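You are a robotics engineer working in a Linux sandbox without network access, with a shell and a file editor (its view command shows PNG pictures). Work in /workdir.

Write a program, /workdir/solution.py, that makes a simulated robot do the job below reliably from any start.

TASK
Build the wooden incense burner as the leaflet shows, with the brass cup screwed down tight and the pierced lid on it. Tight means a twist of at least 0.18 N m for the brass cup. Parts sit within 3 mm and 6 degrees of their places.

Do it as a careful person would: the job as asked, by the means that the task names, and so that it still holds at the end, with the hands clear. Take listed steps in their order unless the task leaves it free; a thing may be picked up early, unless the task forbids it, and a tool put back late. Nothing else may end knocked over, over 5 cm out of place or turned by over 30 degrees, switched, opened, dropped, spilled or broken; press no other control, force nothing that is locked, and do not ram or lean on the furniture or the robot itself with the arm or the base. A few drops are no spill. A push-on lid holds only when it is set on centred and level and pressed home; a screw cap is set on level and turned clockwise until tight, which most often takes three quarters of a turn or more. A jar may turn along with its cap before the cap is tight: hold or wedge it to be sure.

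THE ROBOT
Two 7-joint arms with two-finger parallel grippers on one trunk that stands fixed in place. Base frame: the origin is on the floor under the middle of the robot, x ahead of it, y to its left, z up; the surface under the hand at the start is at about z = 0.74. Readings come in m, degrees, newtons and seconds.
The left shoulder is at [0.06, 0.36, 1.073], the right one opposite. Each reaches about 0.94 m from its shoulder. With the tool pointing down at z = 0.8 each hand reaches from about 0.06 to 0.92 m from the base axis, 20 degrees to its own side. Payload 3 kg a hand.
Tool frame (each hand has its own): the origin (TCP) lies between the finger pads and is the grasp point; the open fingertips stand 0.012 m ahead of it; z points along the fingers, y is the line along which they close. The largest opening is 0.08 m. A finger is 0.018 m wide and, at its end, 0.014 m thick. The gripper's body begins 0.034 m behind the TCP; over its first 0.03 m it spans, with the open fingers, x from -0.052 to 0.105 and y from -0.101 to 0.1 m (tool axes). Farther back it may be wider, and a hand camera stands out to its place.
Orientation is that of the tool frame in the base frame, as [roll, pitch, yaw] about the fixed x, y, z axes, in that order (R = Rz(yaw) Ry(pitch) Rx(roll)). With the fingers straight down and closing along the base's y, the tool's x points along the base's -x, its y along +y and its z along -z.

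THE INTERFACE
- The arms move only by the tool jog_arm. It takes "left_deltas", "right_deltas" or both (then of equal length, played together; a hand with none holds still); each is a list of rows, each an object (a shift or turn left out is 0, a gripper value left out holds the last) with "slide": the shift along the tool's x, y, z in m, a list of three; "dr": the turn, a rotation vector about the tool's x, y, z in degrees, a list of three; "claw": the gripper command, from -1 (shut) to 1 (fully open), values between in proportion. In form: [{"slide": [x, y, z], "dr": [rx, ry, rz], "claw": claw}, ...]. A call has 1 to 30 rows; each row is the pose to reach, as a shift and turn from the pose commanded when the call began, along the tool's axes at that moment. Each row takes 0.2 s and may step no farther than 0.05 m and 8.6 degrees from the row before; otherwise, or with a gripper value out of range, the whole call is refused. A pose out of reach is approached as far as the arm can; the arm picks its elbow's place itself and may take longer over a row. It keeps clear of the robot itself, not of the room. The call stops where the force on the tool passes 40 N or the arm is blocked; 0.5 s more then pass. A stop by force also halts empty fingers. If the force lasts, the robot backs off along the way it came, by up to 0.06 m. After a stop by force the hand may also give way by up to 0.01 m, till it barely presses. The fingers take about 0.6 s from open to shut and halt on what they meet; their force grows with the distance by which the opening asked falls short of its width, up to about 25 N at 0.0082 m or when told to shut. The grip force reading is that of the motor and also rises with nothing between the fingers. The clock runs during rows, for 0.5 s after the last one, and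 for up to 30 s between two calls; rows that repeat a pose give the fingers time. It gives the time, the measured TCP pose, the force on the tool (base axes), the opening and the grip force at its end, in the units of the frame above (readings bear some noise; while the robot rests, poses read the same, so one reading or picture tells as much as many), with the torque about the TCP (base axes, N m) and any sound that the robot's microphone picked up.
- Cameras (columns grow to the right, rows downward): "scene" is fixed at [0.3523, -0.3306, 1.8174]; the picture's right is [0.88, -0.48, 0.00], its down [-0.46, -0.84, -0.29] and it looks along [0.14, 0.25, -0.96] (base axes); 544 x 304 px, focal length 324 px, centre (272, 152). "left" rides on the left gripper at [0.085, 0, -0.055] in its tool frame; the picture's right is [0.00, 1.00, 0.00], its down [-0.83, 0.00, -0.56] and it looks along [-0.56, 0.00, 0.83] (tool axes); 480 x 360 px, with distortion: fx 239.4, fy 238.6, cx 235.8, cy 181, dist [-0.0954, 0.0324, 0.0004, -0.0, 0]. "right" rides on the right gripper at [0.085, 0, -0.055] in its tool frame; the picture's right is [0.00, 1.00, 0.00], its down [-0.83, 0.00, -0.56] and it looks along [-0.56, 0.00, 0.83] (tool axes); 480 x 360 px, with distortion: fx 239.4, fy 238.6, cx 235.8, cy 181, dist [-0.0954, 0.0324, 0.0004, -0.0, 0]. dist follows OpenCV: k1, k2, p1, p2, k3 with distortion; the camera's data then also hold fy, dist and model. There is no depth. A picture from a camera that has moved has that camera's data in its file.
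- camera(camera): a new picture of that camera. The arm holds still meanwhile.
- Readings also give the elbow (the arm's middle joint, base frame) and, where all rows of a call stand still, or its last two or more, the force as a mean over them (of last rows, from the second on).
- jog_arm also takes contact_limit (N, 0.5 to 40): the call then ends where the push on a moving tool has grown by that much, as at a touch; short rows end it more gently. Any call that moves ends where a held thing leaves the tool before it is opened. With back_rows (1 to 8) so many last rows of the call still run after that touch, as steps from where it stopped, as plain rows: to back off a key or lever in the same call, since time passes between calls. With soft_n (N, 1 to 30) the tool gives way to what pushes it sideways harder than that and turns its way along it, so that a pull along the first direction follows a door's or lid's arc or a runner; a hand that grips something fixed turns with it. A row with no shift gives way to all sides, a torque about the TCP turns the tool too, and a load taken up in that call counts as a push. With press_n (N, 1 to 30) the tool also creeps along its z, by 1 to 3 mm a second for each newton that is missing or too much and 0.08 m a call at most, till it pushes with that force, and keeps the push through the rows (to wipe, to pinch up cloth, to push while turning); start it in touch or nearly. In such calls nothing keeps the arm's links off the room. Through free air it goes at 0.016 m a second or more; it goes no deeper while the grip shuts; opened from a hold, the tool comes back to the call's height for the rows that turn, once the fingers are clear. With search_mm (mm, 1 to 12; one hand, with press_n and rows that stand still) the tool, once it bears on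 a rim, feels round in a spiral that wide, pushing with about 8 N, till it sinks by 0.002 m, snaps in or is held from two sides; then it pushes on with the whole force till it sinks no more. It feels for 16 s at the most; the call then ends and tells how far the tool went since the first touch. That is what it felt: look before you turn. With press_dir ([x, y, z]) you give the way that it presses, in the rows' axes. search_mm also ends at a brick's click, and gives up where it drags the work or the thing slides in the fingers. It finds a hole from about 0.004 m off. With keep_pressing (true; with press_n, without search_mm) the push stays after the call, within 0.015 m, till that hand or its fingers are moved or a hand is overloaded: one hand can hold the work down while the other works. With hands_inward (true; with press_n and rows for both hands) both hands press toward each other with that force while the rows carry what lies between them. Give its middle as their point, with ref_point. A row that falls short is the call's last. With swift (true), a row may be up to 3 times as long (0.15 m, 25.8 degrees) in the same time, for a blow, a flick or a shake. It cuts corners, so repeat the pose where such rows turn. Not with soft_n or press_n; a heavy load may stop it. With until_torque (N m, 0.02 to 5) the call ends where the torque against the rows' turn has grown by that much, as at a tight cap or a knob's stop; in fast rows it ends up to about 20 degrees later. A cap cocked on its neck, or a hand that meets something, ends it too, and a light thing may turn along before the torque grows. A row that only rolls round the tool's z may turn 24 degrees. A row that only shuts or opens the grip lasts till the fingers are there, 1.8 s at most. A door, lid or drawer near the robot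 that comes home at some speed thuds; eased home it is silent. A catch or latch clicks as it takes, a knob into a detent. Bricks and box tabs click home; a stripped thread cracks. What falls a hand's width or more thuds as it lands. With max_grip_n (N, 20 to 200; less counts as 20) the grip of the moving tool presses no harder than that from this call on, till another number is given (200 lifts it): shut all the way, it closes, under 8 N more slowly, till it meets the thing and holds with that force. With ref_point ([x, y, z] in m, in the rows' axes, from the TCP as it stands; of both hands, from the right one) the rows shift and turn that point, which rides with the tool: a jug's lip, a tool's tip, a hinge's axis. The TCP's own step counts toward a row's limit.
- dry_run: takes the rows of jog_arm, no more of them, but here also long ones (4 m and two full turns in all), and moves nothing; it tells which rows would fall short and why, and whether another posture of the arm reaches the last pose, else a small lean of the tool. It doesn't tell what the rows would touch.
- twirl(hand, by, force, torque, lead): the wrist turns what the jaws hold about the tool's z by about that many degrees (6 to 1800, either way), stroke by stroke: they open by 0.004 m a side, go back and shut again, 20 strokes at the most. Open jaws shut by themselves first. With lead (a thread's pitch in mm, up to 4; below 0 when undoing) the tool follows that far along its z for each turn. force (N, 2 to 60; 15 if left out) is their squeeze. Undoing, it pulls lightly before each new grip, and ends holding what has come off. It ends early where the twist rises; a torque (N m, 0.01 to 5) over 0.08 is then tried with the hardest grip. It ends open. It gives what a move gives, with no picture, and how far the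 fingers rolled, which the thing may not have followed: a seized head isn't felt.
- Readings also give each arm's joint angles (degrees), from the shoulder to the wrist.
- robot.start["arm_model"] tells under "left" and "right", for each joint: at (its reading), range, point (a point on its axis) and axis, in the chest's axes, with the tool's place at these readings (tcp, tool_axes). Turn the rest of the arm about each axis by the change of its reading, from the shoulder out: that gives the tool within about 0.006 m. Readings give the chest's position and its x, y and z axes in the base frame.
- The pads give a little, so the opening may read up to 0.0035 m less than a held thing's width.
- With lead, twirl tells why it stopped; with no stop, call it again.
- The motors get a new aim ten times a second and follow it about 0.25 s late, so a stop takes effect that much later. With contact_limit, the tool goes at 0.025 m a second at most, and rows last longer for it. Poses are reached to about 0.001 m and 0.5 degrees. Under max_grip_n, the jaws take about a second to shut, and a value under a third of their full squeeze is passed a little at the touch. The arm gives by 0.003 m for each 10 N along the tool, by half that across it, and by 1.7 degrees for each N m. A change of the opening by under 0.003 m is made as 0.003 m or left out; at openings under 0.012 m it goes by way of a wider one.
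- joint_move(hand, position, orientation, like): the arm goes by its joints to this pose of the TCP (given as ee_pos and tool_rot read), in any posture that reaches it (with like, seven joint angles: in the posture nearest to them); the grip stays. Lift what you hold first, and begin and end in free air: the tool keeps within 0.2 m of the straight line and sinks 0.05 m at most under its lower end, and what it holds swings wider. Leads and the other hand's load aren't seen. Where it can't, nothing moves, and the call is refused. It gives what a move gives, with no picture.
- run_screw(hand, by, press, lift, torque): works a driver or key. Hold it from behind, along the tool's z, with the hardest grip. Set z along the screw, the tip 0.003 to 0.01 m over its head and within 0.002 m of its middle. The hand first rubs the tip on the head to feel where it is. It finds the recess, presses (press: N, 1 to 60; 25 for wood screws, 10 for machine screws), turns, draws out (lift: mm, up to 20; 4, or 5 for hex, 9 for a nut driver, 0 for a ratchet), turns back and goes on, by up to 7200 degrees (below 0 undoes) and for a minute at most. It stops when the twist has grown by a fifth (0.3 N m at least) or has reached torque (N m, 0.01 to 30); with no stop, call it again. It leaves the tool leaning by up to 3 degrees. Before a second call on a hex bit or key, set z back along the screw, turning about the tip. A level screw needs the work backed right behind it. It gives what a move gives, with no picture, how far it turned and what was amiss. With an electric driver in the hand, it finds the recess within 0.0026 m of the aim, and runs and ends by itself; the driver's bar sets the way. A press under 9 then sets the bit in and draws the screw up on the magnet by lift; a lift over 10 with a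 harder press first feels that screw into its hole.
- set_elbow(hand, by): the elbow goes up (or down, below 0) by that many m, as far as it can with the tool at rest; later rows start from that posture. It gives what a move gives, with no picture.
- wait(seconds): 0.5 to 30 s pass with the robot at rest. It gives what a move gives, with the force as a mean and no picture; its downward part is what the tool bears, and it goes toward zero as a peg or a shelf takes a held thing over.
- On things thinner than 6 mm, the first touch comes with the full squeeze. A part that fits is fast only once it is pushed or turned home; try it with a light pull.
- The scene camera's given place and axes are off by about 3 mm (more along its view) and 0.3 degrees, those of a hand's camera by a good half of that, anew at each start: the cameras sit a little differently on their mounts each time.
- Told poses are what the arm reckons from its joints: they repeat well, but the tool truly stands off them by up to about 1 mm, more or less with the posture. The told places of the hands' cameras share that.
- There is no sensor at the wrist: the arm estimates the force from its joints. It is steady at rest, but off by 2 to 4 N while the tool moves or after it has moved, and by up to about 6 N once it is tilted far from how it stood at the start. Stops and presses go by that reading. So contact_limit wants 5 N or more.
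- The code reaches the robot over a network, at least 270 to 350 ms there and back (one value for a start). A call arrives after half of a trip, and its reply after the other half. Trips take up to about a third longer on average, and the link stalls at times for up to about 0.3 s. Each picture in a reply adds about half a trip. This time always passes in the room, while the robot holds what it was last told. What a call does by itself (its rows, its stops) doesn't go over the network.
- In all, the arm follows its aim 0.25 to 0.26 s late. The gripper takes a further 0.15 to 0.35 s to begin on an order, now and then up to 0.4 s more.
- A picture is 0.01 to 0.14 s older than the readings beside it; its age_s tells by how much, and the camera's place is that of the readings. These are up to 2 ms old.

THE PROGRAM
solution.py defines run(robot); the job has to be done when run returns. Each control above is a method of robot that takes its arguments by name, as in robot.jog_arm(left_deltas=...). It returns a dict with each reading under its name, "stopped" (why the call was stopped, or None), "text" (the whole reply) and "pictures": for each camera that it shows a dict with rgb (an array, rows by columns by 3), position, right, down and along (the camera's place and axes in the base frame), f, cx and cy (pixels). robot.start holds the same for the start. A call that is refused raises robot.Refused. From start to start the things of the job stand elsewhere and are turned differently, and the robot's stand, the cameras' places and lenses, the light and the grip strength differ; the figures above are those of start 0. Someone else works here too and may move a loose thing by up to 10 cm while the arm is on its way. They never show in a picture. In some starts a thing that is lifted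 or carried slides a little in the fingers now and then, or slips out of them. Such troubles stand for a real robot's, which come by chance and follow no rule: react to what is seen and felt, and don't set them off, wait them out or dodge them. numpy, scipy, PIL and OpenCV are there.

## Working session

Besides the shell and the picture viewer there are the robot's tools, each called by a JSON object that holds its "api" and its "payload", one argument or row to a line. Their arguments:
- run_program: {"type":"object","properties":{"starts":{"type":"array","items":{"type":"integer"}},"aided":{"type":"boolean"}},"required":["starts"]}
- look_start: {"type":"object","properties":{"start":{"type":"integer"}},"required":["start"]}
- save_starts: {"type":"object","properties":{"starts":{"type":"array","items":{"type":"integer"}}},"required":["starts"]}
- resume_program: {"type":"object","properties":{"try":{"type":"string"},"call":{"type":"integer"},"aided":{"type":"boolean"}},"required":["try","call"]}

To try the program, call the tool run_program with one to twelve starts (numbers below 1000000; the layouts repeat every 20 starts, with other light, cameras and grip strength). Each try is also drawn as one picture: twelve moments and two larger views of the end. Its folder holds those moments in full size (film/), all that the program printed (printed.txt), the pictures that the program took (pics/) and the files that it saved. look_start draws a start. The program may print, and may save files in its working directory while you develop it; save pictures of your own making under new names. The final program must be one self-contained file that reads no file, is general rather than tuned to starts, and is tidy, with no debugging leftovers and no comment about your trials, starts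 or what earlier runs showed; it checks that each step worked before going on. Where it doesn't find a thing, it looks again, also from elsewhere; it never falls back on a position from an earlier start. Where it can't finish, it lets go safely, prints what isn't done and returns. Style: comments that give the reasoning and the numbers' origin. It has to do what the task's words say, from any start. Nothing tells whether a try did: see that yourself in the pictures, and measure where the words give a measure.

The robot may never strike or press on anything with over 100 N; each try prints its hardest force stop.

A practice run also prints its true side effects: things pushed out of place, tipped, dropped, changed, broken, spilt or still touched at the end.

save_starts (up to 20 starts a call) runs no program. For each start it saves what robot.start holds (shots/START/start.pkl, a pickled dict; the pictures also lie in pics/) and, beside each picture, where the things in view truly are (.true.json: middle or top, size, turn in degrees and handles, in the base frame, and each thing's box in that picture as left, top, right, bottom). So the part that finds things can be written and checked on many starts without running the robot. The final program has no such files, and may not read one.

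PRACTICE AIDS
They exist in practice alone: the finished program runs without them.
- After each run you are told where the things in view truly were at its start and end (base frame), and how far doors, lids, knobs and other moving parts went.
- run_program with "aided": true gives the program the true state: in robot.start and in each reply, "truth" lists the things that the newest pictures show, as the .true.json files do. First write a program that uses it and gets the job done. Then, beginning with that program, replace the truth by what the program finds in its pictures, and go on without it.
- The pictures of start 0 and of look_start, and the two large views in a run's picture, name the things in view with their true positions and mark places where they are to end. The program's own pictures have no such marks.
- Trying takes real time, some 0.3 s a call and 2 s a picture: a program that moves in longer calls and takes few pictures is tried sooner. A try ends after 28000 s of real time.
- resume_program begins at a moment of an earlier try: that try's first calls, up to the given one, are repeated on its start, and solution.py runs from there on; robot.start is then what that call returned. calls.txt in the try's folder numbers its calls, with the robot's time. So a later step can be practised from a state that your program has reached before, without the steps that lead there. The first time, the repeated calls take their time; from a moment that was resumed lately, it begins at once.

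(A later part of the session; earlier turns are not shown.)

```bash
cd /workdir && cat src/a_shapes.py src/b_vision.py
```

```text
"""Builds the wooden incense burner: four pillars, the crown, the screwed cup, the lid.

Every part is found by fitting the edges of a small 3-D model to a picture from a hand's
camera.  Just before two parts are joined, the held part and the burner are measured in
one and the same picture, so that errors of the arm and of the camera's mount drop out.
Lengths are in metres and angles in degrees unless a name or comment says otherwise.
"""
from functools import cached_property

import cv2
import numpy as np
from scipy.spatial.transform import Rotation

MM = 0.001
TABLE_Z = 0.74
UP = np.array([0.0, 0.0, 1.0])


# ---------------------------------------------------------------- poses

def turn(axis, angle):
    return Rotation.from_rotvec(unit(axis) * angle, degrees=True).as_matrix()


def rotvec(matrix):
    return Rotation.from_matrix(matrix).as_rotvec(degrees=True)


def rotmat(vector):
    return Rotation.from_rotvec(vector, degrees=True).as_matrix()


def length(v):
    return np.linalg.norm(v, axis=-1)


def unit(v):
    v = np.asarray(v, float)
    return v / np.maximum(length(v), 1e-12)[..., None]


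def wrap(angle, period=360.0):
    return (angle + period / 2) % period - period / 2


def bearing(v):
    return np.degrees(np.arctan2(v[1], v[0]))


def angle_between(a, b):
    return np.degrees(np.arctan2(length(np.cross(a, b)), np.dot(a, b)))


def swing(a, b):
    """The smallest rotation that takes direction a to direction b."""
    return turn(np.cross(a, b), angle_between(a, b))


class Pose:
    """A rigid placement; a @ b chains two of them, pose(points) places points."""

    def __init__(self, p=(0, 0, 0), R=None):
        self.p = np.array(p, float)
        self.R = np.eye(3) if R is None else R

    def __call__(self, points):
        return np.asarray(points, float) @ self.R.T + self.p

    def __matmul__(self, other):
        return Pose(self(other.p), self.R @ other.R)

    def inverse(self):
        return Pose(-self.R.T @ self.p, self.R.T)

    def shifted(self, by):
        return Pose(self.p + by, self.R)

    def raised(self, by):
        return self.shifted(UP * by)

    def at_height(self, height):
        return self.raised(height - self.height)

    @property
    def height(self):
        return self.p[2] - TABLE_Z

    @property
    def axis(self):
        return self.R[:, 2]

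    @property
    def yaw(self):
        return bearing(self.R[:, 1]) - 90

    @property
    def tilt(self):
        return angle_between(self.axis, UP)


# ---------------------------------------------------------------- models of the parts

WOOD, BRASS, GREY, OTHER = 1, 2, 3, 4


class Shape:
    """A mesh of flat quads, with the edges between them that a picture can show."""

    def __init__(self, quads, stuff, edges, sides, sharp):
        self.quads, self.stuff = quads, stuff    # corners and material of each face
        self.edges, self.sides = edges, sides    # ends of each edge, normals on its two sides
        self.sharp = sharp                       # edges that show inside the outline too
        self.normals = face_normals(quads)
        self.corners = np.unique(edges.reshape(-1, 3).round(6), axis=0)

    @cached_property
    def dots(self):
        """Points about 6 mm apart all along the edges."""
        start, end = self.edges.transpose(1, 0, 2)
        points = np.linspace(start, end, 35).reshape(-1, 3)
        return points[np.unique((points / (6 * MM)).round(), axis=0, return_index=True)[1]]

    def placed(self, pose):
        return Shape(pose(self.quads), self.stuff, pose(self.edges), self.sides @ pose.R.T,
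                     self.sharp)

    def __add__(self, other):
        fields = ("quads", "stuff", "edges", "sides", "sharp")
        return Shape(*(np.concatenate([getattr(self, f), getattr(other, f)]) for f in fields))

    @property
    def middle(self):
        return (self.corners.min(0) + self.corners.max(0)) / 2

    def resting(self, xy, yaw, tilt):
        """Its pose on the table with its middle over xy, tipped by tilt toward yaw."""
        R = turn(UP, yaw) @ turn([0, 1, 0], tilt)
        x, y, _ = R @ self.middle
        return Pose([xy[0] - x, xy[1] - y, TABLE_Z - (self.corners @ R[2]).min()], R)


def face_normals(quads):
    return unit(np.cross(quads[..., 2, :] - quads[..., 0, :], quads[..., 3, :] - quads[..., 1, :]))


def ring_of(count, radius, z):
    a = np.arange(count) * 2 * np.pi / count
    radius *= 1 + (np.pi / count) ** 2 / 6       # a polygon as wide as the circle on average
    return np.c_[radius * np.cos(a), radius * np.sin(a), np.full(count, z)]


def oblong(half_x, half_y, z, centre=0.0):
    signs = np.array([[1, -1], [1, 1], [-1, 1], [-1, -1]])
    return np.c_[signs * [half_x, half_y] + centre, np.full(4, z)]


def loft(rings, stuff):
    """The surface through rings (mm, anticlockwise), listed up the outside and then inward."""
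    a = np.array(rings, float) * MM
    b = np.roll(a, -1, axis=1)
    quads = np.stack([a[:-1], b[:-1], b[1:], a[1:]], axis=2)
    n = face_normals(quads)

    def pairs(*couples):
        return np.concatenate([np.stack(c, axis=2).reshape(-1, 2, 3) for c in couples])

    edges = pairs((a[1:-1], b[1:-1]), (a[:-1], a[1:]))
    sides = pairs((n[:-1], n[1:]), (n, np.roll(n, 1, axis=1)))
    sharp = (sides[:, 0] * sides[:, 1]).sum(1) < 0.45        # bends of over 63 degrees
    quads = quads.reshape(-1, 4, 3)
    return Shape(quads, np.full(len(quads), stuff), edges, sides, sharp)


def closed(profile):
    return [(0, profile[0][1]), *profile, (0, profile[-1][1])]


def turned(profile, stuff=BRASS):
    count = 32 if max(r for r, _ in profile) > 10 else 12
    return loft([ring_of(count, r, z) for r, z in closed(profile)], stuff)


def squared(profile):
    return loft([oblong(half, half, z) for half, z in closed(profile)], WOOD)


def mouth(at):
    """The rim of a hole in a face that looks up."""
    a = ring_of(16, HOLE_RADIUS, 0) * MM + at
    edges = np.stack([a, np.roll(a, -1, axis=0)], axis=1)
    return Shape(np.zeros((0, 4, 3)), np.zeros(0, int), edges, np.tile(UP, (16, 2, 1)),
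                 np.ones(16, bool))


# Profiles as (radius or half width, height) in mm, measured on close-up pictures of the
# parts.  A part's own origin is the middle of its underside.
FOOT_PROFILE = [(58, 0), (58, 11.7), (53.5, 11.7), (41.7, 34.3), (41.7, 56)]
ROD_PROFILE = [(2.7, 56), (2.7, 131)]
CROWN_PROFILE = [(41.8, 0), (41.8, 15.5), (53.2, 43.4), (46.8, 43.4), (36.2, 15.5)]
HORN_PROFILE = [(6.9, 43.4, 46.3), (2.1, 61.5, 55.9)]        # third: offset along x and y
PILLAR_PROFILE = [(3, 0), (4, 1.8), (4, 10), (8.5, 10), (8.5, 14), (4.5, 18.4), (7.8, 28),
                  (7.8, 42), (4.5, 51.6), (8.5, 56), (8.5, 60), (4, 60), (4, 68.2), (3, 70)]
CUP_PROFILE = [(17.9, 0), (17.9, 3.4), (9.8, 7), (9.8, 14), (24.8, 21), (26.5, 28.3), (26.5, 52.7),
               (23.4, 52.7), (23.4, 24.2)]
LID_PROFILE = [(20, 0), (22.5, 8), (27.3, 8), (27.3, 9.3), (25, 12.5), (20.5, 20.7), (13.3, 28.7),
               (4, 32.8), (4, 36.7), (7.3, 38.3), (7.3, 48.1), (2.5, 53.7)]
HOLE_RADIUS = 4.4

# Where the parts belong in the foot's frame: the pillars' 10 mm pegs sink into the foot and
# the crown, the cup stands on the crown's floor and the lid's lip sinks into the cup.
PEG = 10 * MM
PILLAR_SEATS = [Pose(np.array([28 * x, 28 * y, 46]) * MM)
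                for x, y in ((1, 1), (-1, 1), (-1, -1), (1, -1))]
SEATS = {"crown": Pose(UP * 106 * MM), "cup": Pose(UP * 121 * MM), "lid": Pose(UP * 166 * MM)}
ROD_TOP = 131 * MM
RACK_SEATS = [Pose(np.array([x, 0, 16]) * MM) for x in (-69, -23, 23, 69)]


def make_shapes():
    foot = squared(FOOT_PROFILE) + turned(ROD_PROFILE, OTHER)
    for seat in PILLAR_SEATS:
        foot += mouth(seat.raised(PEG).p)
    crown = squared(CROWN_PROFILE) + mouth(UP * CROWN_PROFILE[-1][1] * MM)
    (_, low, inner), (_, high, outer) = HORN_PROFILE
    horn = loft([oblong(half, half, z, centre) for half, z, centre in
                 [(0, low, inner), *HORN_PROFILE, (0, high, outer)]], BRASS)
    for yaw in (0, 90, 180, 270):
        crown += horn.placed(Pose(R=turn(UP, yaw)))
    rack = loft([oblong(100 * k, 30 * k, z) for k, z in closed([(1, 0), (1, 26)])], GREY)
    # The rack's pillars come and go, so its model only knows that they may hide something.
    ghost = turned(PILLAR_PROFILE, OTHER)
    ghost = Shape(ghost.quads, ghost.stuff, ghost.edges[:0], ghost.sides[:0], ghost.sharp[:0])
    full_rack = sum((ghost.placed(seat) for seat in RACK_SEATS), rack)
    return {"foot": foot, "crown": crown, "bare rack": rack, "rack": full_rack,
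            "pillar": turned(PILLAR_PROFILE),
            "cup": turned(CUP_PROFILE), "lid": turned(LID_PROFILE)}


SHAPES = make_shapes()


class Thing:
    """A shape at a pose; score tells how well the last picture agreed with it (0 to 1)."""

    def __init__(self, shape, pose, score=0.0):
        self.shape, self.pose, self.score = shape, pose, score

    @property
    def middle(self):
        return self.pose(self.shape.middle)


# ---------------------------------------------------------------- pictures

# A finger's side view as (outward from its pad's face, along the tool) in mm, in two convex
# pieces and about 1 mm too large; the fingers are 18 to 21 mm wide.
FINGER_PIECES = ([(-0.5, 9.7), (14.5, 9.7), (15.5, -7), (-0.5, -7)],
                 [(8, -6), (16, -5), (27, -24), (27, -36), (13, -36)])
# The pad's face toward the camera (x), its thickness, and its front and back end (z), in mm.
PAD = [8.75, 8.9, 9.0, -6.2]


def ramp(x, zero, one):
    return np.clip((x - zero) / (one - zero), 0, 1)


def sample(image, uv):
    uv = uv.astype(np.float32)
    flat = uv.reshape(len(uv), -1, 2)
    values = cv2.remap(image, flat[..., 0], flat[..., 1], cv2.INTER_CUBIC,
                       borderMode=cv2.BORDER_REPLICATE)
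    return values.reshape(uv.shape[:-1] + image.shape[2:])


class View:
    """One picture with its camera; tool and opening tell where the fingers hide it."""

    def __init__(self, picture, tool=None, opening=0.0, mount_error=(0, 0, 0)):
        axes = np.array([picture["right"], picture["down"], picture["along"]], float).T
        self.pose = Pose(picture["position"], Rotation.from_matrix(axes).as_matrix())
        self.focal = np.array([picture["f"], picture.get("fy", picture["f"])])
        self.centre = np.array([picture["cx"], picture["cy"]])
        self.dist = np.array(picture.get("dist", np.zeros(5)), float)
        self.rgb = np.asarray(picture["rgb"], np.float32)
        self.size = np.array(self.rgb.shape[1::-1])
        self.tool, self.opening = tool, opening
        self.free = np.ones(self.rgb.shape[:2], np.uint8)
        if tool is not None:
            self.pose = self.pose.shifted(tool.R @ mount_error)
            self._mask_fingers()
        self._read_colours()

    def _mask_fingers(self):
        for side in (-1, 1):
            for piece in FINGER_PIECES:
                points = [(x * MM, side * (self.opening / 2 + y * MM), z * MM)
                          for y, z in piece for x in (-10.5, 10.5)]
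                outline = cv2.convexHull(self.project(self.tool(points)).astype(np.float32))
                cv2.fillConvexPoly(self.free, outline.round().astype(np.int32), 0)
        self.free = cv2.erode(self.free, np.ones((3, 3), np.uint8))

    def _read_colours(self):
        """The green paint of the table serves as the reference for cast and brightness."""
        smooth = cv2.GaussianBlur(self.rgb, (0, 0), 1.0)
        r, g, b = smooth.transpose(2, 0, 1)
        paint = (g > 1.12 * r) & (g > 1.2 * b) & (g > 35) & (self.free > 0)
        usual = np.array([80, 110, 66], np.float32)
        gain = usual / np.median(smooth[paint], axis=0) if paint.mean() > 0.02 else usual / usual
        hue, sat, val = cv2.split(cv2.cvtColor(smooth * gain, cv2.COLOR_RGB2HSV))
        hue = wrap(hue)
        lit = ramp(val, 12, 24)
        self.paint = ramp(hue, 62, 78) * ramp(hue, 170, 150) * ramp(sat, 0.15, 0.25) * lit
        self.white = ramp(sat, 0.3, 0.22) * ramp(val, 110, 135)
        wood = ramp(hue, -5, 5) * ramp(hue, 38, 29) * ramp(sat, 0.2, 0.3) * lit
        brass = ramp(hue, 26, 34) * ramp(hue, 80, 66) * ramp(sat, 0.5, 0.62) * lit
        grey = ramp(sat, 0.32, 0.22) * ramp(val, 165, 135) * ramp(val, 25, 40)
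        # The wood carries brass trim, brass mirrors the wood, and pillars stand on the rack.
        self.likeness = {WOOD: np.minimum(wood + 0.8 * brass, 1),
                         BRASS: np.minimum(brass + 0.4 * wood, 1),
                         GREY: np.minimum(grey + 0.5 * brass, 1)}
        # Edges are sought in brightness and two colour differences, because brass in the
        # shade is no darker than the paint.  The root evens out contrast in dark corners.
        r, g, b = np.sqrt(cv2.GaussianBlur(self.rgb, (0, 0), 0.6) * gain + 8).transpose(2, 0, 1)
        self.tones = cv2.merge([0.3 * r + 0.59 * g + 0.11 * b, r - g, 0.35 * (r + g) - 0.7 * b])

    def project(self, points):
        c = (np.asarray(points, float) - self.pose.p) @ self.pose.R
        x, y = (np.clip(c[..., k] / np.maximum(c[..., 2], 1e-3), -9, 9) for k in (0, 1))
        k1, k2, p1, p2, k3 = self.dist
        rr = np.minimum(x * x + y * y, 2.5)      # the lens formula only holds inside the picture
        scale = 1 + rr * (k1 + rr * (k2 + rr * k3))
        u = x * scale + 2 * p1 * x * y + p2 * (rr + 2 * x * x)
        v = y * scale + p1 * (rr + 2 * y * y) + 2 * p2 * x * y
        return np.stack([u, v], axis=-1) * self.focal + self.centre

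    def shows(self, uv):
        inside = ((uv > 2) & (uv < self.size - 3)).all(-1)
        u, v = np.moveaxis(np.clip(uv.round(), 0, self.size - 1).astype(int), -1, 0)
        return inside & (self.free[v, u] > 0)

    def share_of(self, thing):
        return self.shows(self.project(thing.pose(thing.shape.dots))).mean()

    def front_faces(self, things):
        """Corners (from the camera), normals, materials and owners of the faces turned to it."""
        found = []
        for index, thing in enumerate(things):
            quads = thing.pose(thing.shape.quads) - self.pose.p
            normals = thing.shape.normals @ thing.pose.R.T
            keep = ((quads[:, 0] * normals).sum(1) < 0) & ((quads @ self.pose.axis).min(1) > 0.01)
            found.append((quads[keep], normals[keep], thing.shape.stuff[keep],
                          np.full(keep.sum(), index)))
        return [np.concatenate(column) for column in zip(*found)]

    def hidden(self, points, things):
        quads, normals, _, _ = self.front_faces(things)
        rays = points - self.pose.p
        rays = (rays - 1.5 * MM * unit(rays)).astype(np.float32)     # no edge hides itself
        behind = rays @ normals.T.astype(np.float32) < (quads[:, 0] * normals).sum(1)
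        for k in range(4):
            wall = unit(np.cross(quads[:, k - 1], quads[:, k])).astype(np.float32)
            behind &= rays @ wall.T <= 1e-7
        return behind.any(1)

    def outline(self, thing, others=(), spacing=3.0):
        """Points along the visible edges of a thing, with the edges' normals in the picture."""
        shape = thing.shape
        to_eye = thing.pose.inverse()(self.pose.p) - shape.edges.mean(1)
        front = (shape.sides * to_eye[:, None]).sum(2) > 0
        ends = thing.pose(shape.edges[(front.sum(1) == 1) | (shape.sharp & front.all(1))])
        uv = self.project(ends)
        spans = np.minimum(length(uv[:, 1] - uv[:, 0]), 300) + 1e-9
        total = np.cumsum(spans)
        along = np.arange(0.5, total[-1], max(spacing, total[-1] / 900))
        k = np.searchsorted(total, along)
        way = ends[k, 1] - ends[k, 0]
        points = ends[k, 1] - way * ((total[k] - along) / spans[k])[:, None]
        keep = self.shows(self.project(points))
        keep[keep] = ~self.hidden(points[keep], [thing, *others])
        return points[keep], self.across(points[keep], way[keep])

    def across(self, points, ways):
        tangent = unit(self.project(points + 0.1 * MM * unit(ways)) - self.project(points))
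        return tangent[:, ::-1] * [1, -1]

    def edges_near(self, uv, normals, reach):
        """The four clearest edges along each normal: offsets in pixels and weights (0 to 1)."""
        offsets = np.arange(-reach - 1, reach + 1.25, 0.5)
        tangents = normals[:, ::-1] * [-1, 1]
        line = uv[:, None] + normals[:, None] * offsets[:, None]
        strips = [sample(self.tones, line + k * tangents[:, None]) for k in (-1.3, 0, 1.3)]
        tones = sum(strips) / 3
        slope = length(tones[:, 2:] - tones[:, :-2])
        skew = length(strips[2] - strips[0])[:, 2:-2] / 2.6      # edges that run another way
        before, peak, after = slope[:, :-2], slope[:, 1:-1], slope[:, 2:]
        height = np.where((peak > before) & (peak >= after), peak - 1.5 * skew, 0)
        place = offsets[2:-2] + 0.25 * (after - before) / np.maximum(2 * peak - before - after, 1e-6)
        best = np.argsort(-height, axis=1)[:, :4]
        height = np.take_along_axis(height, best, 1)
        place = np.where(height > 0, np.take_along_axis(place, best, 1), 0)
        return place, ramp(height, 0.1, 0.55)    # grain and wood figure stay below 0.15


# ---------------------------------------------------------------- fitting models to pictures

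def settle(residuals, weights, jacobian, prior, drift, reach):
    """Least squares in which each model point picks its own edge, ever more strictly.

    prior is the expected size of each unknown, drift how far they have gone already.
    """
    step = np.zeros(jacobian.shape[1])
    stiffness = 1 / np.asarray(prior, float) ** 2
    for width in np.geomspace(reach / 2, max(reach / 6, 0.6), 8):
        miss = residuals - (jacobian @ step)[:, None]
        belief = weights * np.exp(-0.5 * (miss / width) ** 2)
        belief /= belief.sum(1, keepdims=True) + 0.25
        trust = 0.3 / width ** 2                 # neighbouring points err together
        normal = trust * (jacobian.T * belief.sum(1)) @ jacobian + np.diag(stiffness)
        pull = trust * jacobian.T @ (belief * miss).sum(1) - stiffness * (drift + step)
        step += np.linalg.solve(normal, pull)
    return step


# How freely a fit may move a thing: mm along and degrees about x, y, z.
ON_TABLE = (30, 30, 0.3, 0.01, 0.01, 30)
MEASURED = (10, 10, 2, 0.15, 0.15, 10)           # height and tilt soak up the camera's errors
SEATED = (5, 5, 1, 0.7, 0.7, 2)
HELD_FAST = (1, 0.7, 0.7, 0.5, 0.7, 0.5)
HELD_LOOSE = (8, 1, 12, 2, 12, 2)                # it can only slide and swing along the pads
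# How far each round of a fit looks for edges, in pixels; close up, 20 are about 10 mm.
WIDE = (20, 10, 5, 2)


def fit(view, thing, freedom, others=(), reaches=(8, 4, 2), frame=None):
    """Moves a thing until its edges lie on the picture's; frame gives the axes of freedom."""
    frame = frame or Pose(thing.middle)
    thing = Thing(thing.shape, thing.pose)
    drift = np.zeros(6)
    for reach in reaches:
        points, normals = view.outline(thing, others, 2.0 if reach < 4 else 3.5)
        if len(points) < 12:
            return thing
        uv = view.project(points)
        motions = [axis * MM for axis in frame.R.T]
        motions += [np.radians(np.cross(axis, points - frame.p)) for axis in frame.R.T]
        jacobian = np.stack([((view.project(points + 0.1 * m) - uv) * normals).sum(1) * 10
                             for m in motions], axis=1)
        residuals, weights = view.edges_near(uv, normals, reach)
        step = settle(residuals, weights, jacobian, freedom, drift, reach)
        drift += step
        shift = frame.R @ step[:3] * MM
        thing.pose = Pose(frame.p + shift, rotmat(frame.R @ step[3:])) @ thing.pose.shifted(-frame.p)
        frame = frame.shifted(shift)
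    miss = np.abs(residuals - (jacobian @ step)[:, None])
    thing.score = (ramp(weights, 0.05, 0.45) * ramp(miss, 1.5, 0.7)).max(1).mean()
    return thing


def mount_error(view):
    """How far the camera sits off its told place (tool axes), from where it shows the pads.

    The open pads are black, so the right offset has dark just inside four of their edges.
    """
    x, thick, front, back = PAD
    points, outward = [], []
    for side in (-1, 1):
        inner, outer = side * (view.opening / MM / 2 + np.array([0, thick]))
        for a, b, out in (((x, outer, front), (x, outer, back), (0, side, 0)),
                          ((x, outer, back), (-x, outer, back), (0, side, 0)),
                          ((x, inner, front), (x, outer, front), UP),
                          ((-x, inner, back), (-x, outer, back), -UP)):
            points += list(np.linspace(a, b, 12)[2:-2])
            outward += [out] * 8
    grid = np.mgrid[-8:9, -8:9, -8:9].reshape(3, -1).T
    brightness = view.tones[..., 0].copy()
    best = np.zeros(3)
    for step in (1.0, 0.2):
        trials = best + step * grid
        dark, light = (sample(brightness, view.project(view.tool(
            (points + gap * np.array(outward) - trials[:, None]) * MM))) for gap in (-0.5, 0.5))
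        best = trials[np.tanh((light - dark) / 3).sum(1).argmax()]
    return best * MM


def fringe(mask):
    gap = cv2.distanceTransform((mask == 0).astype(np.uint8), cv2.DIST_L2, 3)
    return (gap > 1.5) & (gap < 6)


def colour_agreement(view, thing, others):
    """Near 1 if the thing's pixels show its materials and the pixels round it don't."""
    quads, _, stuff, owner = view.front_faces([thing, *others])
    corners = (view.project(quads + view.pose.p) * 16).round().astype(np.int32)
    canvas = np.zeros(view.free.shape, np.uint8)
    for k in np.argsort(-length(quads).max(1)):
        cv2.fillConvexPoly(canvas, corners[k], OTHER if owner[k] else int(stuff[k]), shift=4)
    canvas[view.free == 0] = OTHER
    own = (canvas > 0) & (canvas < OTHER)
    if own.sum() < 40:
        return 0.0
    inside = sum(view.likeness[kind][canvas == kind].sum() for kind in view.likeness) / own.sum()
    outside = (view.likeness[thing.shape.stuff[0]] * (canvas == 0))[fringe(own)].mean()
    return float(ramp(inside, 0.3, 0.8) * ramp(outside, 0.8, 0.1))


def measure(view, thing, freedom, others=(), reaches=(8, 4, 2), frame=None):
    """A fit whose score also counts the colours and how much of the thing is in the picture."""
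    thing = fit(view, thing, freedom, others, reaches, frame)
    if thing.score:
        thing.score *= colour_agreement(view, thing, others) * ramp(view.share_of(thing), 0.1, 0.4)
    return thing


def measure_held(view, shape, grip, others):
    """A part between the fingers, which was last seen at grip (its pose in the tool's frame)."""
    last = view.tool @ grip
    kept = fit(view, Thing(shape, last), HELD_FAST, others, (4, 2), view.tool)
    slid = max((fit(view, Thing(shape, last.raised(-drop * MM)), HELD_LOOSE, others,
                    (14, 8, 4, 2), view.tool) for drop in (0, 8, 16, -8)),
               key=lambda thing: thing.score)
    return slid if slid.score > kept.score + 0.04 else kept


# ---------------------------------------------------------------- searching a whole picture

# The part of the table that either hand reaches, as a grid of 5 mm cells.
CELL = 5 * MM
GRID = np.stack(np.meshgrid(np.arange(0.15, 0.95, CELL), np.arange(-0.7, 0.7, CELL), [TABLE_Z],
                            indexing="ij"), axis=-1)[:, :, 0]


def from_above(view, image, height=0.0):
    uv = view.project(GRID + UP * height)
    return sample(image, uv) * view.shows(uv)


def blobs(view, image, height, width):
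    """Places on the table where a patch of about that width stands out in image."""
    plan = from_above(view, image, height)
    sigma = width / CELL / 3
    contrast = cv2.GaussianBlur(plan, (0, 0), sigma) - cv2.GaussianBlur(plan, (0, 0), 2.5 * sigma)
    peaks = (contrast > 0.12) & (contrast == cv2.dilate(contrast, np.ones((9, 9))))
    return GRID[peaks][np.argsort(-contrast[peaks])][:, :2]


def convex_mask(view, shape, pose):
    hull = cv2.convexHull(view.project(pose(shape.corners)).astype(np.float32))
    return cv2.fillConvexPoly(np.zeros_like(view.free), (hull * 16).astype(np.int32), 1, shift=4)


def cover_blob(view, evidence, shape, xy, yaw, tilt):
    """Slides and turns a resting shape until it covers as much of its colour as it can."""
    def worth(q):
        mask = convex_mask(view, shape, shape.resting(q[:2], q[2], tilt))
        return cv2.mean(evidence, mask)[0] * cv2.countNonZero(mask)

    place = np.array([*xy, yaw])
    best = worth(place)
    for size in (12, 12, 12, 6, 6, 3):
        for step in np.diag([MM, MM, 1]) * size:
            for trial in (place + step, place - step):
                value = worth(trial)
                if value > best:
                    best, place = value, trial
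    return best, shape.resting(place[:2], place[2], tilt)


def detect(view, shape, width, attitudes, others=()):
    """Every place where the shape may rest on the table in one of the attitudes (yaw, tilt)."""
    likeness = view.likeness[shape.stuff[0]]
    evidence = (likeness - 0.45) * view.free
    found = []
    for xy in blobs(view, likeness, min(shape.dots[:, 2].mean(), width), width)[:5]:
        covers = [cover_blob(view, evidence, shape, xy, yaw, tilt) for yaw, tilt in attitudes]
        for worth, pose in sorted(covers, key=lambda cover: -cover[0])[:2]:
            # Green paint round it tells a real part from those printed on the leaflet.
            around = fringe(convex_mask(view, shape, pose)) & (view.free > 0)
            if worth > 0 and view.paint[around].sum() > 0.25 * around.sum():
                thing = fit(view, Thing(shape, pose), ON_TABLE, others, (12, 6))
                found.append(measure(view, thing, MEASURED, others, (4, 2)))
    return sorted(found, key=lambda thing: -thing.score)
```

```bash
cd /workdir && cat src/c_hands.py src/d_table.py
```

```text
# ---------------------------------------------------------------- the hands

class Setback(Exception):
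    """A step didn't work out; it is begun again with a fresh look."""


DOWN = np.diag([-1.0, 1.0, -1.0])
HIGH = 0.30          # TCP height at which the hand passes over the 0.265 m leaflet
TOUCH_N = 12         # the force reading jumps by up to 6 N where a move turns back


def hand_pose(p, yaw, lean=(0, 0, 0)):
    """Fingers down with the camera behind them, then leant (a rotation vector) and yawed."""
    return Pose(p, turn(UP, yaw) @ rotmat(lean) @ DOWN)


def yaw_and_lean(pose):
    yaw = Pose(R=swing(pose.axis, -UP) @ pose.R).yaw
    return yaw, rotvec(turn(UP, -yaw) @ pose.R @ DOWN)


def hand_boxes(opening):
    """Lower and upper corners, in the tool's frame, of boxes round the half of a hand at +y."""
    y = opening / MM / 2
    return np.array([[(-9, y, -8), (9, y + 15, 10)],             # fingertip
                     [(-10.5, y + 8, -22), (10.5, y + 24, -8)],  # finger
                     [(-10.5, y + 8, -36), (10.5, y + 27, -22)],
                     [(-32, 0, -110), (32, 101, -34)],           # palm
                     [(-52, 0, -260), (52, 50, -45)],            # wrist and its plug
                     [(0, 0, -90), (105, 30, -40)]]) * MM        # camera


def clearance(tool, opening, points):
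    """The smallest gap between a hand and the points or the table."""
    low, high = hand_boxes(opening).transpose(1, 0, 2)
    local = tool.inverse()(points[length(points - tool.p) < 0.3])[:, None]
    local[..., 1] = abs(local[..., 1])
    beyond = np.maximum(low - local, local - high)
    gaps = length(np.maximum(beyond, 0)) + np.minimum(beyond.max(-1), 0)
    x, y, z = tool.R[2]
    heights = tool.height + np.minimum(low * [x, -abs(y), z], high * [x, -abs(y), z]).sum(1)
    # The wrist joint, 0.06 m in radius, lies 0.207 m behind the TCP and 0.088 m off its axis.
    wrist = tool.height - 0.207 * z - 0.088 * np.hypot(x, y) - 0.06
    return min(gaps.min(initial=1), heights.min(), wrist)


class Hand:
    def __init__(self, robot, name):
        self.robot, self.name, self.reply = robot, name, robot.start
        self.side = 1 if name == "left" else -1
        self.shoulder = np.add(self.reply["chest position"],
                               self.reply["arm_model"][name]["point"][0])
        self.aim, self.samples = self.pose, 1
        self.mount_errors = []
        self.view_of(self.reply["pictures"][name])

    def reading(self, key):
        return self.reply[f"{self.name}_{key}"]

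    @property
    def pose(self):
        angles = self.reading("tool_rot")
        return Pose(self.reading("ee_pos"), Rotation.from_euler("xyz", angles, True).as_matrix())

    @property
    def width(self):
        return self.reading("grip_width")

    def view_of(self, picture):
        if not self.mount_errors or (self.width > 0.078 and self.pose.height > 0.25):
            self.mount_errors.append(mount_error(View(picture, self.pose, self.width)))
        return View(picture, self.pose, self.width, np.median(self.mount_errors, axis=0))

    def look(self):
        return self.view_of(self.robot.camera(camera=self.name)["pictures"][self.name])

    def stretch(self, pose):
        return length((pose.p - self.shoulder)[:2])

    def middle_yaw(self, pose):
        """The yaw at which the last joint is in the middle of its range of +-164 degrees."""
        return bearing(pose.p - self.shoulder) - 45 * self.side

    def wrist_turn(self, pose):
        return wrap(yaw_and_lean(pose)[0] - self.middle_yaw(pose))

    def path(self, start, goal, step):
        """A straight way on which the wrist turns through its middle, never past its stop."""
        a, b = (np.r_[pose.p, self.middle_yaw(pose) + self.wrist_turn(pose), yaw_and_lean(pose)[1]]
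                for pose in (start, goal))
        angle = abs(b[3] - a[3]) + length(b[4:] - a[4:])
        count = int(max(length(b[:3] - a[:3]) / step, angle / 8)) + 1
        return [hand_pose(q[:3], q[3], q[4:]) for q in np.linspace(a, b, count + 1)[1:]]

    def rows(self, poses, opening=None):
        claw = {} if opening is None else {"claw": opening / 0.04 - 1}
        steps = [self.aim.inverse() @ pose for pose in poses]
        return {f"{self.name}_deltas": [{"slide": step.p.round(6).tolist(),
                                         "dr": rotvec(step.R).round(4).tolist(), **claw}
                                        for step in steps]}

    def play(self, poses, opening=None, **options):
        """Runs through the poses; tells why it was stopped, or None."""
        for first in range(0, len(poses), 20):       # no call turns by more than half a circle
            part = poses[first:first + 20]
            self.reply = self.robot.jog_arm(**self.rows(part, opening), **options)
            self.follow_aim(part[-1], bool(self.reply["stopped"]) or "press_n" in options)
            if self.reply["stopped"]:
                return self.reply["stopped"]
        return None

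    def follow_aim(self, goal, loaded):
        """Rows count from the commanded pose, which isn't told: average the readings for it."""
        miss = goal.inverse() @ self.pose
        self.samples = 0 if loaded or length(miss.p) > 4 * MM else self.samples + 1
        share = 1 / np.clip(self.samples, 1, 6)
        self.aim = goal @ Pose(share * miss.p, rotmat(share * rotvec(miss.R)))

    def go(self, goal, opening=None, step=0.04, **options):
        """A move through free air, which has to arrive."""
        stopped = self.play(self.path(self.aim, goal, step), opening, **options)
        if stopped or length(self.pose.p - goal.p) > 15 * MM:
            raise Setback(f"the {self.name} hand didn't get through ({stopped or 'out of reach'})")

    def creep(self, goal):
        self.go(goal, step=5 * MM, contact_limit=TOUCH_N)

    def feel(self, goal, limit=TOUCH_N):
        """Goes on at 10 mm a second until it touches; tells whether it did."""
        return bool(self.play(self.path(self.aim, goal, 2 * MM), contact_limit=limit))

    def grip(self, opening):
        self.play([self.aim], opening)

    def rise(self, height):
        """Straight up; the first 20 mm slowly, as a peg may have to leave its hole."""
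        start = self.aim
        if height > start.height + 5 * MM:
            clear = start.at_height(min(height, start.height + 20 * MM))
            self.play(self.path(start, clear, 5 * MM) + self.path(clear, start.at_height(height), 0.03))

    def travel(self, goal, opening=None):
        self.rise(min(goal.height, 0.24))            # above the finished burner, 0.219 m high
        self.go(goal, opening)

    def reaches(self, *goals):
        poses = [self.aim.at_height(max(self.aim.height, goals[0].height))]
        for goal in goals:
            poses += self.path(poses[-1], goal, 0.04)[::-4][::-1]
        return "every row is in reach" in self.robot.dry_run(**self.rows(poses[:30]))["text"]

    def park(self):
        """Beside the work, out of the other arm's way."""
        goal = hand_pose([0.42, 0.5 * self.side, TABLE_Z + HIGH], 0)
        if length(self.pose.p - goal.p) > 0.02:
            self.travel(goal)


# ---------------------------------------------------------------- what stands on the table

FOUND = 0.45         # right fits score 0.55 to 0.9, a model on the wrong spot rarely over 0.4
# The width of each thing's patch of colour, and the yaws from which a search for it sets out.
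SEARCHES = {"burner": (0.11, (0, 30, 60)), "crown": (0.11, (0, 30, 60)),
            "rack": (0.1, (0, 45, 90, 135)), "cup": (0.05, (0,)), "lid": (0.05, (0,)),
            "pillar": (0.03, ())}
# The tilts at which a part that has fallen can come to rest.
TUMBLED = {"pillar": (90,), "cup": (75, 90, 180), "lid": (117,)}


class Table:
    """The things last seen on the table, by name; "burner" is the foot and all that is on it."""

    def __init__(self):
        self.shapes = {name: SHAPES.get(name, SHAPES["foot"]) for name in SEARCHES}
        self.things = {}
        self.racked = []         # the pillars that stand in the rack
        self.tumbled = set()     # names of parts that may have fallen
        self.white = np.zeros(GRID.shape[:2], bool)
        self.paint = np.zeros(GRID.shape[:2], bool)

    def others(self, name):
        return [thing for other, thing in self.things.items() if other != name]

    def update(self, view, wanted=None, held=()):
        """Takes in a picture.  The wanted thing is forgotten unless this picture shows it."""
        self.white |= from_above(view, view.white) > 0.5
        self.paint |= from_above(view, view.paint) > 0.5
        things = {}
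        # Things of one size and colour compete for a place; the large may hide the small.
        for rivals in (("burner", "crown", "rack"), ("cup", "lid", "pillar")):
            screens = [*held, *things.values()]
            claims = [(name, thing) for name in rivals if name in self.shapes
                      for thing in self.candidates(view, name, name == wanted, screens)]
            for name, thing in sorted(claims, key=lambda claim: -claim[1].score):
                taken = any(length((thing.middle - things[other].middle)[:2])
                            < 0.3 * (SEARCHES[name][0] + SEARCHES[other][0])
                            for other in things if other in rivals)
                if thing.score > FOUND and name not in things and not taken:
                    things[name] = thing
        if things.get("rack") is not self.things.get("rack"):
            self.racked = pillars_in(view, things["rack"], held) if "rack" in things else []
        self.things = things

    def candidates(self, view, name, wanted, screens):
        width, yaws = SEARCHES[name]
        attitudes = [(yaw, 0) for yaw in yaws]
        if name in self.tumbled:
            attitudes += [(yaw, tilt) for tilt in TUMBLED.get(name, ()) for yaw in range(0, 360, 45)]
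        found = detect(view, self.shapes[name], width, attitudes, screens)
        old = self.things.get(name)
        if old:
            screens = [*screens, *self.others(name)]
            found.append(measure(view, grounded(self.shapes[name], old.pose), MEASURED, screens, WIDE))
            in_sight = (view.share_of(old) > 0.95 and length(old.middle - view.pose.p) < 0.42
                        and not (screens and view.hidden(old.middle[None], screens)[0]))
            if not (wanted or in_sight):
                found.append(old)
        return found

    def refit(self, view, name, others=()):
        """Measures a thing close up that may have turned on the spot; None if it isn't there."""
        old = grounded(self.shapes[name], self.things[name].pose)
        for angle in (0, -12, -24, 12, -36, 24, -48, 36):
            start = Thing(old.shape, old.pose @ Pose(R=turn(UP, angle)))
            seen = measure(view, start, MEASURED, others, WIDE)
            if seen.score > FOUND:
                self.things[name] = seen
                return seen
        return None

    def add_to_burner(self, name, seat):
        self.shapes["burner"] += SHAPES[name].placed(seat)
        self.things["burner"].shape = self.shapes["burner"]
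        if name != "pillar":
            self.shapes.pop(name, None)

    def leaflet(self):
        """Points on its face: it rises from the front of the white patch, leaning back 30 degrees."""
        sheet = cv2.morphologyEx((self.white & ~self.paint).astype(np.uint8), cv2.MORPH_OPEN,
                                 np.ones((2, 5), np.uint8))
        columns = np.flatnonzero(sheet.any(0))
        edge = GRID[sheet.argmax(0)[columns], columns]
        return np.concatenate([edge + [0.55 * h, 0, h] for h in np.arange(0, 0.27, 0.02)])

    def obstacles(self, without=None):
        things = self.others("rack") + self.racked
        if "rack" in self.things:
            things.append(Thing(SHAPES["bare rack"], self.things["rack"].pose))
        return np.concatenate([self.leaflet()] + [thing.pose(thing.shape.dots)
                                                  for thing in things if thing is not without])


def grounded(shape, pose):
    """The thing set exactly on the table, so that errors don't add up from fit to fit."""
    pose = Pose(pose.p, turn(UP, pose.yaw)) if pose.tilt < 5 else pose
    return Thing(shape, pose.raised(TABLE_Z - pose(shape.corners)[:, 2].min()))


def pillars_in(view, rack, held):
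    block = Thing(SHAPES["bare rack"], rack.pose)
    places = [Thing(SHAPES["pillar"], rack.pose @ seat) for seat in RACK_SEATS]
    found = [measure(view, place, SEATED, [block, *held, *(p for p in places if p is not place)])
             for place in places]
    return [pillar for pillar in found if pillar.score > FOUND]
```

```bash
cd /workdir && cat src/e_build.py
```

```text
# ---------------------------------------------------------------- building

# Per part: the jaws' opening before the grip, and the least and most they may read with it.
JAWS = {"pillar": (34, 12, 19), "crown": (30, 3, 9), "cup": (76, 44, 55), "lid": (36, 10, 16)}
# How far above its seat a part first meets the burner: the pillar's peg, the rod through the
# crown's floor, the rod in the cup's base, the lid's lip.
FIRST_TOUCH = {"pillar": 10 * MM, "crown": 25 * MM, "cup": 10 * MM, "lid": 7.5 * MM}
THREAD = 4 * MM      # the cup rests this far above its seat until it is turned
CUP_OPENING = 63 * MM    # any wider, and a finger beside the mounted cup meets the crown
HOLD_DOWN_N = 9      # so pressed, the burner only turns along at about 0.5 N m; unpressed at 0.2
# Heights of the pillar's upper collar, the cup's wall above the crown's horns, the lid's knob.
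GRIP_HEIGHTS = {"pillar": 56 * MM, "cup": 44 * MM, "lid": 44 * MM}
# Hand positions from which the cameras, tipped 15 degrees downward, cover the table.
LOOKOUTS = [(0.45, -0.33), (0.47, -0.08), (0.47, 0.18), (0.58, -0.42), (0.58, -0.2),
            (0.56, 0.05), (0.58, 0.36), (0.38, 0.3), (0.38, -0.2)]


def grasps(name, lying):
    """Poses of the tool in a part's own frame, each with a penalty for leaning."""
    if name == "crown":
        # The crown is wider than the jaws, so they pinch a wall, which flares by 21.5 degrees.
        return [(hand_pose(turn(UP, yaw) @ [0, 46.5 * side * MM, 32 * MM], yaw, (-21.5 * side, 0, 0)), 0)
                for yaw in range(0, 360, 90) for side in (-1, 1)]
    # Slantwise to the rack, the next pillar is neither in the fingers' nor in the camera's way.
    yaws = (55, 125, 235, 305) if name == "pillar" else range(0, 360, 15)
    return [(hand_pose(UP * GRIP_HEIGHTS[name], yaw, (0, lean, 0)), abs(lean))
            for yaw in yaws for lean in (0, -22, 22)]


def without_spin(pose, like):
    """A round part's pose, spun about its own axis so as to be as near to another as it gets."""
    return Pose(pose.p, swing(like.axis, pose.axis) @ like.R)


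class Builder:
    def __init__(self, robot):
        self.hands = [Hand(robot, "left"), Hand(robot, "right")]
        self.hand = self.hands[1]    # one hand works at a time
        self.table = Table()
        self.holes = list(PILLAR_SEATS)
        self.part = None             # name of the part in the fingers
        self.grip = None             # its pose in the tool's frame
        self.misses = 0              # how often it has failed to go home

    def use(self, hand):
        self.hands[hand is self.hands[0]].park()
        self.hand = hand

    # ------------------------------------------------------------ looking

    def look(self, wanted):
        """A new picture; gives it with the held part, if any, as measured in it."""
        view = self.hand.look()
        held = [self.measure_grip(view)] if self.part else []
        self.table.update(view, wanted, held)
        return view

    def measure_grip(self, view):
        held = measure_held(view, SHAPES[self.part], self.grip, list(self.table.things.values()))
        log('held', self.part, held, view.tool.inverse() @ held.pose)  #DEV
        if self.hand.width < 2 * MM or held.score < 0.35:
            raise Setback(f"the {self.part} isn't where it should be in the fingers")
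        self.grip = view.tool.inverse() @ held.pose
        return held

    def search(self, name, found):
        """Looks from one place after another, the nearest first, until found() holds."""
        places = list(LOOKOUTS)
        while not found():
            if not places:
                self.table.tumbled.add(name)
                raise Setback(f"the {name} is nowhere to be seen")
            x, y = min(places, key=lambda xy: length(xy - self.hand.pose.p[:2]))
            places.remove((x, y))
            pose = hand_pose([x, y, TABLE_Z + HIGH], 0, (0, 15, 0))
            if not self.part:
                self.use(self.hands[y < 0])
            if self.hand.stretch(pose) < 0.72:
                self.hand.travel(pose, None if self.part else 0.08)
                self.look(None)

    def find(self, name):
        self.search(name, lambda: name in self.table.things)
        return self.table.things[name]

    def loose(self, name):
        """The known parts of that name that still wait, a fallen pillar before the racked ones."""
        things = self.table.things
        return [things[name]] if name in things else self.table.racked * (name == "pillar")

    # ------------------------------------------------------------ choosing the hand's pose

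    def carry_height(self):
        """The height at which a held part's underside clears the burner, with room to slide."""
        return self.table.shapes["burner"].corners[:, 2].max() + 25 * MM

    def choose(self, options, opening, height, without=None):
        """Of options (tool pose, penalty, anything), the roomiest that the hand can get to."""
        points = self.table.obstacles(without)
        ranked = []
        for tool, penalty, extra in options:
            wrist = self.hand.wrist_turn(tool)
            if abs(wrist) < 135:
                gap = min(clearance(tool.raised(up), opening, points) for up in (0, 0.03, 0.08))
                # 20 mm of room is plenty; beyond that the wrist's comfort decides.
                cost = penalty + abs(wrist - 25 * self.hand.side) / 25 - min(gap / MM, 20)
                if gap > 0:
                    ranked.append((cost, len(ranked), tool, extra))
        for cost, _, tool, extra in sorted(ranked)[:40]:
            if self.hand.reaches(tool.at_height(height), tool):
                log('choose', round(cost, 1), round(self.hand.wrist_turn(tool)), tool, len(ranked))  #DEV
                return tool, extra
        raise Setback("the hand has no free way to get there")

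    # ------------------------------------------------------------ picking up

    def pick(self, name):
        burner = self.find("burner")
        self.search(name, lambda: self.loose(name))
        thing = min(self.loose(name), key=lambda part: length(part.middle - burner.middle))
        self.use(min(self.hands, key=lambda h: max(h.stretch(thing.pose), h.stretch(burner.pose))))
        opening, least, most = np.array(JAWS[name]) * MM
        thing, tool = self.hover_over(name, thing, opening)
        tool, thing = self.close_in(name, thing, tool)
        self.hand.creep(tool)
        self.hand.grip(0)
        log('grip', name, self.hand.width)  #DEV
        if not least < self.hand.width < most:
            self.let_go(opening)
            raise Setback(f"the fingers didn't close on the {name}")
        self.part, self.grip = name, self.hand.pose.inverse() @ thing.pose
        self.table.things.pop(name, None)
        self.table.racked = [p for p in self.table.racked if length(p.middle - thing.middle) > 0.02]

    def hover_over(self, name, thing, opening):
        """Goes above the part and looks; follows it if someone has moved it meanwhile."""
        height = self.carry_height() + 30 * MM
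        for _ in range(4):
            options = [(thing.pose @ grasp, penalty, None)
                       for grasp, penalty in grasps(name, thing.pose.tilt > 20)]
            tool, _ = self.choose(options, opening, height, thing)
            self.hand.travel(tool.at_height(height), opening)
            self.look("rack" if thing in self.table.racked else name)
            expected = thing.middle
            thing = min(self.loose(name), key=lambda p: length(p.middle - expected), default=None)
            if thing is None:
                break
            if length(thing.middle - expected) < 8 * MM:
                return thing, tool.shifted(thing.middle - expected)
        raise Setback(f"the {name} isn't where it was")

    def close_in(self, name, thing, tool):
        """A last look from 35 mm before the grip; gives the grip and the part as seen there."""
        self.hand.go(tool @ Pose(-UP * 70 * MM))
        self.hand.creep(tool @ Pose(-UP * 35 * MM))
        view = self.hand.look()
        if thing in self.table.racked:
            block = Thing(SHAPES["bare rack"], self.table.things["rack"].pose)
            start = Thing(thing.shape, thing.pose.at_height(RACK_SEATS[0].p[2]))
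            seen = measure(view, start, SEATED, [block], WIDE)
        else:
            seen = measure(view, grounded(thing.shape, thing.pose), MEASURED,
                           self.table.others(name), WIDE)
        log('close', name, seen)  #DEV
        if seen.score < FOUND or length(seen.middle - thing.middle) > 8 * MM:
            raise Setback(f"the {name} isn't where it was")
        nearest = min((seen.pose @ grasp for grasp, _ in grasps(name, seen.pose.tilt > 20)),
                      key=lambda pose: length(pose.p - tool.p) / MM + length(rotvec(pose.R @ tool.R.T)))
        self.hand.go(nearest @ Pose(-UP * 30 * MM))
        return nearest, seen

    def let_go(self, opening):
        self.hand.grip(opening)
        self.part = None
        self.hand.go(self.hand.aim @ Pose(-UP * 40 * MM), step=10 * MM)

    # ------------------------------------------------------------ joining

    def hover_at(self, base, seats):
        """Carries the part over one of the seats on a base and looks; gives that seat."""
        yaws = range(0, 360, 90) if self.part == "crown" else np.arange(22.5, 360, 45)
        seats = [seat @ Pose(R=turn(UP, yaw)) for seat in seats for yaw in yaws]
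        for _ in range(4):
            if self.part != "crown":
                self.grip = without_spin(self.grip, Pose(R=DOWN))
            grasp = self.grip.inverse()
            height = self.carry_height() + grasp.p[2]
            self.hand.rise(height)
            self.check_hold()
            pose = self.find(base).pose
            tool, seat = self.choose([(pose @ seat @ grasp, 0, seat) for seat in seats],
                                     self.release_opening(), height)
            self.hand.go(tool.at_height(height), step=0.03)
            self.look(base)
            if base in self.table.things:
                moved = (self.table.things[base].pose @ seat @ self.grip.inverse()).inverse() @ tool
                if length(moved.p) < 8 * MM and moved.tilt < 5:
                    return seat
        raise Setback(f"the {base} isn't where it was")

    def check_hold(self):
        if self.hand.width < 2 * MM:
            raise Setback(f"the {self.part} slipped out of the fingers")

    def release_opening(self):
        return self.hand.width + 11 * MM

    def compare(self, base, seat):
        """The held part's pose and that of its seat, both from one new picture."""
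        view = self.hand.look()
        held = self.measure_grip(view)
        seen = self.table.refit(view, base, [held])
        if not seen:
            raise Setback(f"the {base} isn't where it was")
        goal = seen.pose @ seat
        log('compare', seen, 'off', ((held.pose.p - goal.p) / MM).round(1))  #DEV
        return held.pose, goal if self.part == "crown" else without_spin(goal, held.pose)

    def align(self, base, seat):
        """Brings the part to 5 mm above its first touch, centred to within 0.6 mm."""
        gap = FIRST_TOUCH[self.part] + 5 * MM
        self.hand.creep((self.table.things[base].pose @ seat).raised(gap) @ self.grip.inverse())
        # After a miss, aim 1 mm aside, another way each time, in case the picture misleads.
        aside = turn(UP, 137 * self.misses)[0] * MM * (self.misses > 0)
        for _ in range(5):
            held, goal = self.compare(base, seat)
            shift, angles = goal.raised(gap).p + aside - held.p, rotvec(goal.R @ held.R.T)
            if length(shift[:2]) < 0.6 * MM and length(angles) < (0.7 if self.part == "crown" else 2):
                return goal.p - held.p
            # The joints stick by about 0.5 mm and then overshoot, so go only most of the way.
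            nudge = Pose(held.p + 0.8 * shift, rotmat(0.8 * angles) @ held.R) @ held.inverse()
            self.hand.go(nudge @ self.hand.aim, step=5 * MM)
        return 0.2 * shift - UP * gap

    def join(self, base, seats):
        """Sets the held part into one of the seats and sees that it is home; keeps hold of it."""
        seat = self.hover_at(base, seats)
        way = self.align(base, seat)
        # 3 mm past the seat, the arm's give makes a push of 10 N.
        self.hand.feel(self.hand.aim.raised(way[2] - 3 * MM))
        log('push', self.hand.reading('wrist_force'), self.hand.reply['stopped'])  #DEV
        held, goal = self.compare(base, seat)
        off = held.p - goal.p - UP * THREAD * (self.part == "cup")
        if off[2] > 2.2 * MM or length(off[:2]) > 3 * MM or held.tilt > 4:
            # Let go of now, a jammed part could spring away: the retry draws it out first.
            self.misses += 1
            raise Setback(f"the {self.part} didn't go home")
        self.misses = 0
        return seat

    def sits(self, name, seat):
        """Whether the part is in that seat of the burner; in doubt, looks from other sides too."""
        hand = self.hand
        for turned_by in (None, 50 * hand.side, -10 * hand.side):
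            if turned_by is not None:
                over = (self.table.things["burner"].pose @ seat).at_height(self.carry_height() + 0.07)
                hand.travel(hand_pose(over.p, hand.middle_yaw(over) + turned_by))
            view = hand.look()
            expected = Thing(SHAPES[name], self.table.things["burner"].pose @ seat)
            burner = self.table.refit(view, "burner", [expected])
            if burner:
                goal = burner.pose @ seat
                part = fit(view, Thing(SHAPES[name], goal), SEATED, [burner])
                log('sits', name, burner, part, 'off', ((part.pose.p - goal.p) / MM).round(1))  #DEV
                if part.score > 0.4 and length(part.pose.p - goal.p) < 2.5 * MM:
                    return True
        return False

    def confirm(self, name, seat):
        """Lets go of a joined part and, if it stays in its seat, counts it as of the burner."""
        self.let_go(self.release_opening())
        if not self.sits(name, seat):
            self.table.tumbled.add(name)
            raise Setback(f"the {name} didn't stay in its seat")
        self.table.add_to_burner(name, seat)

    # ------------------------------------------------------------ screwing

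    def twist(self, angle):
        """Turns the cup clockwise, pressing down; gives the torque against the turn."""
        hand = self.hand
        axis = Pose((hand.aim @ self.grip).p)
        steps = np.linspace(0, -angle, int(np.ceil(angle / 8)) + 1)[1:]
        poses = [axis @ Pose(R=turn(UP, step)) @ axis.inverse() @ hand.aim for step in steps]
        stopped = hand.play(poses, press_n=HOLD_DOWN_N, press_dir=(-hand.aim.R[2]).tolist())
        if stopped:
            raise Setback(f"the cup couldn't be turned ({stopped})")
        return hand.reading("moment")[2]

    def stroke_start(self, pose):
        """The grip on the mounted cup, with the wrist wound back for a stroke of 240 degrees."""
        centre = pose.at_height(SEATS["cup"].p[2] + 46 * MM)
        return hand_pose(centre.p, self.hand.middle_yaw(centre) + 122)

    def reach_for_cup(self):
        hand = self.hand
        for _ in range(3):
            tool = self.stroke_start(self.find("burner").pose)
            hand.travel(tool.raised(45 * MM), CUP_OPENING)
            self.look("burner")
            seen = self.stroke_start(self.find("burner").pose)
            if length(seen.p - tool.p) < 4 * MM and length(hand.pose.p - tool.p) < 0.05:
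                hand.creep(seen)
                return
        raise Setback("the burner isn't where it was")

    def tighten(self):
        """Turns the cup until it resists with 0.3 N m: the 0.18 asked plus the reading's error."""
        hand = self.hand
        self.reach_for_cup()
        hand.grip(0)
        self.grip = Pose()
        free = []        # the readings while it turns freely give the torque's zero
        while len(free) < 8 * 12:                    # twice the thread's four turns
            if hand.wrist_turn(hand.pose) < -95:
                hand.grip(CUP_OPENING)
                hand.go(self.stroke_start(hand.pose))
                hand.grip(0)
            if hand.width < JAWS["cup"][1] * MM:
                raise Setback("the fingers didn't close on the cup")
            torque = self.twist(30)
            log('tw', len(free), torque, hand.pose, hand.reading('wrist_force'))  #DEV
            # One reading is off by up to 0.15 N m, so the mean of eight more has to bear it out.
            zero = np.median(free) if len(free) > 5 else 0.1
            if torque < zero + 0.22:
                free.append(torque)
            elif np.mean([self.twist(2) for _ in range(8)]) > zero + 0.3:
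                self.confirm("cup", SEATS["cup"])
                return
            else:
                free.append(zero)
        raise Setback("the cup doesn't get tight")

    # ------------------------------------------------------------ the leaflet's steps

    def add(self, name):
        if not self.part:
            self.pick(name)
        # The far holes first, so that no pillar stands between the camera and the next.
        pose = self.table.things["burner"].pose if "burner" in self.table.things else Pose()
        seat = SEATS.get(name) or max(self.holes, key=lambda hole: self.hand.stretch(pose @ hole))
        self.join("burner", [seat])
        if name == "cup":
            self.part = None                         # from now on it must not be lifted
            self.twist(20)
            self.let_go(CUP_OPENING)
            del self.table.shapes["cup"]
            return
        self.confirm(name, seat)
        if name == "pillar":
            self.holes.remove(seat)

    def back_off(self):
        if not self.part:
            self.hand.grip(min(self.release_opening(), 0.08))
        self.hand.rise(self.carry_height() + 60 * MM)
        if self.part and self.hand.width < 2 * MM:
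            self.table.tumbled.add(self.part)
            self.part = None

    def insist(self, step, *arguments):
        for _ in range(4):
            try:
                step(*arguments)
                return True
            except Setback as reason:
                print(f"Trying again: {reason}.")
                self.back_off()
        return False

    def survey(self):
        names = {"burner", "rack", "crown", "cup", "lid"}
        self.search("kit", lambda: names <= set(self.table.things))

    def build(self):
        """Gives the parts that are not in place."""
        steps = [(f"{name} put on", self.add, name) for name in ["pillar"] * 4 + ["crown", "cup", "lid"]]
        steps.insert(-1, ("cup screwed tight", self.tighten))
        self.insist(self.survey)
        while steps and self.insist(*steps[0][1:]):
            steps.pop(0)
        todo = [step[0] for step in steps]
        self.hand.park()
        return todo


def run(robot):
    todo = Builder(robot).build()
    print(f"Not done: {', '.join(todo)}." if todo else "The incense burner is built.")
```

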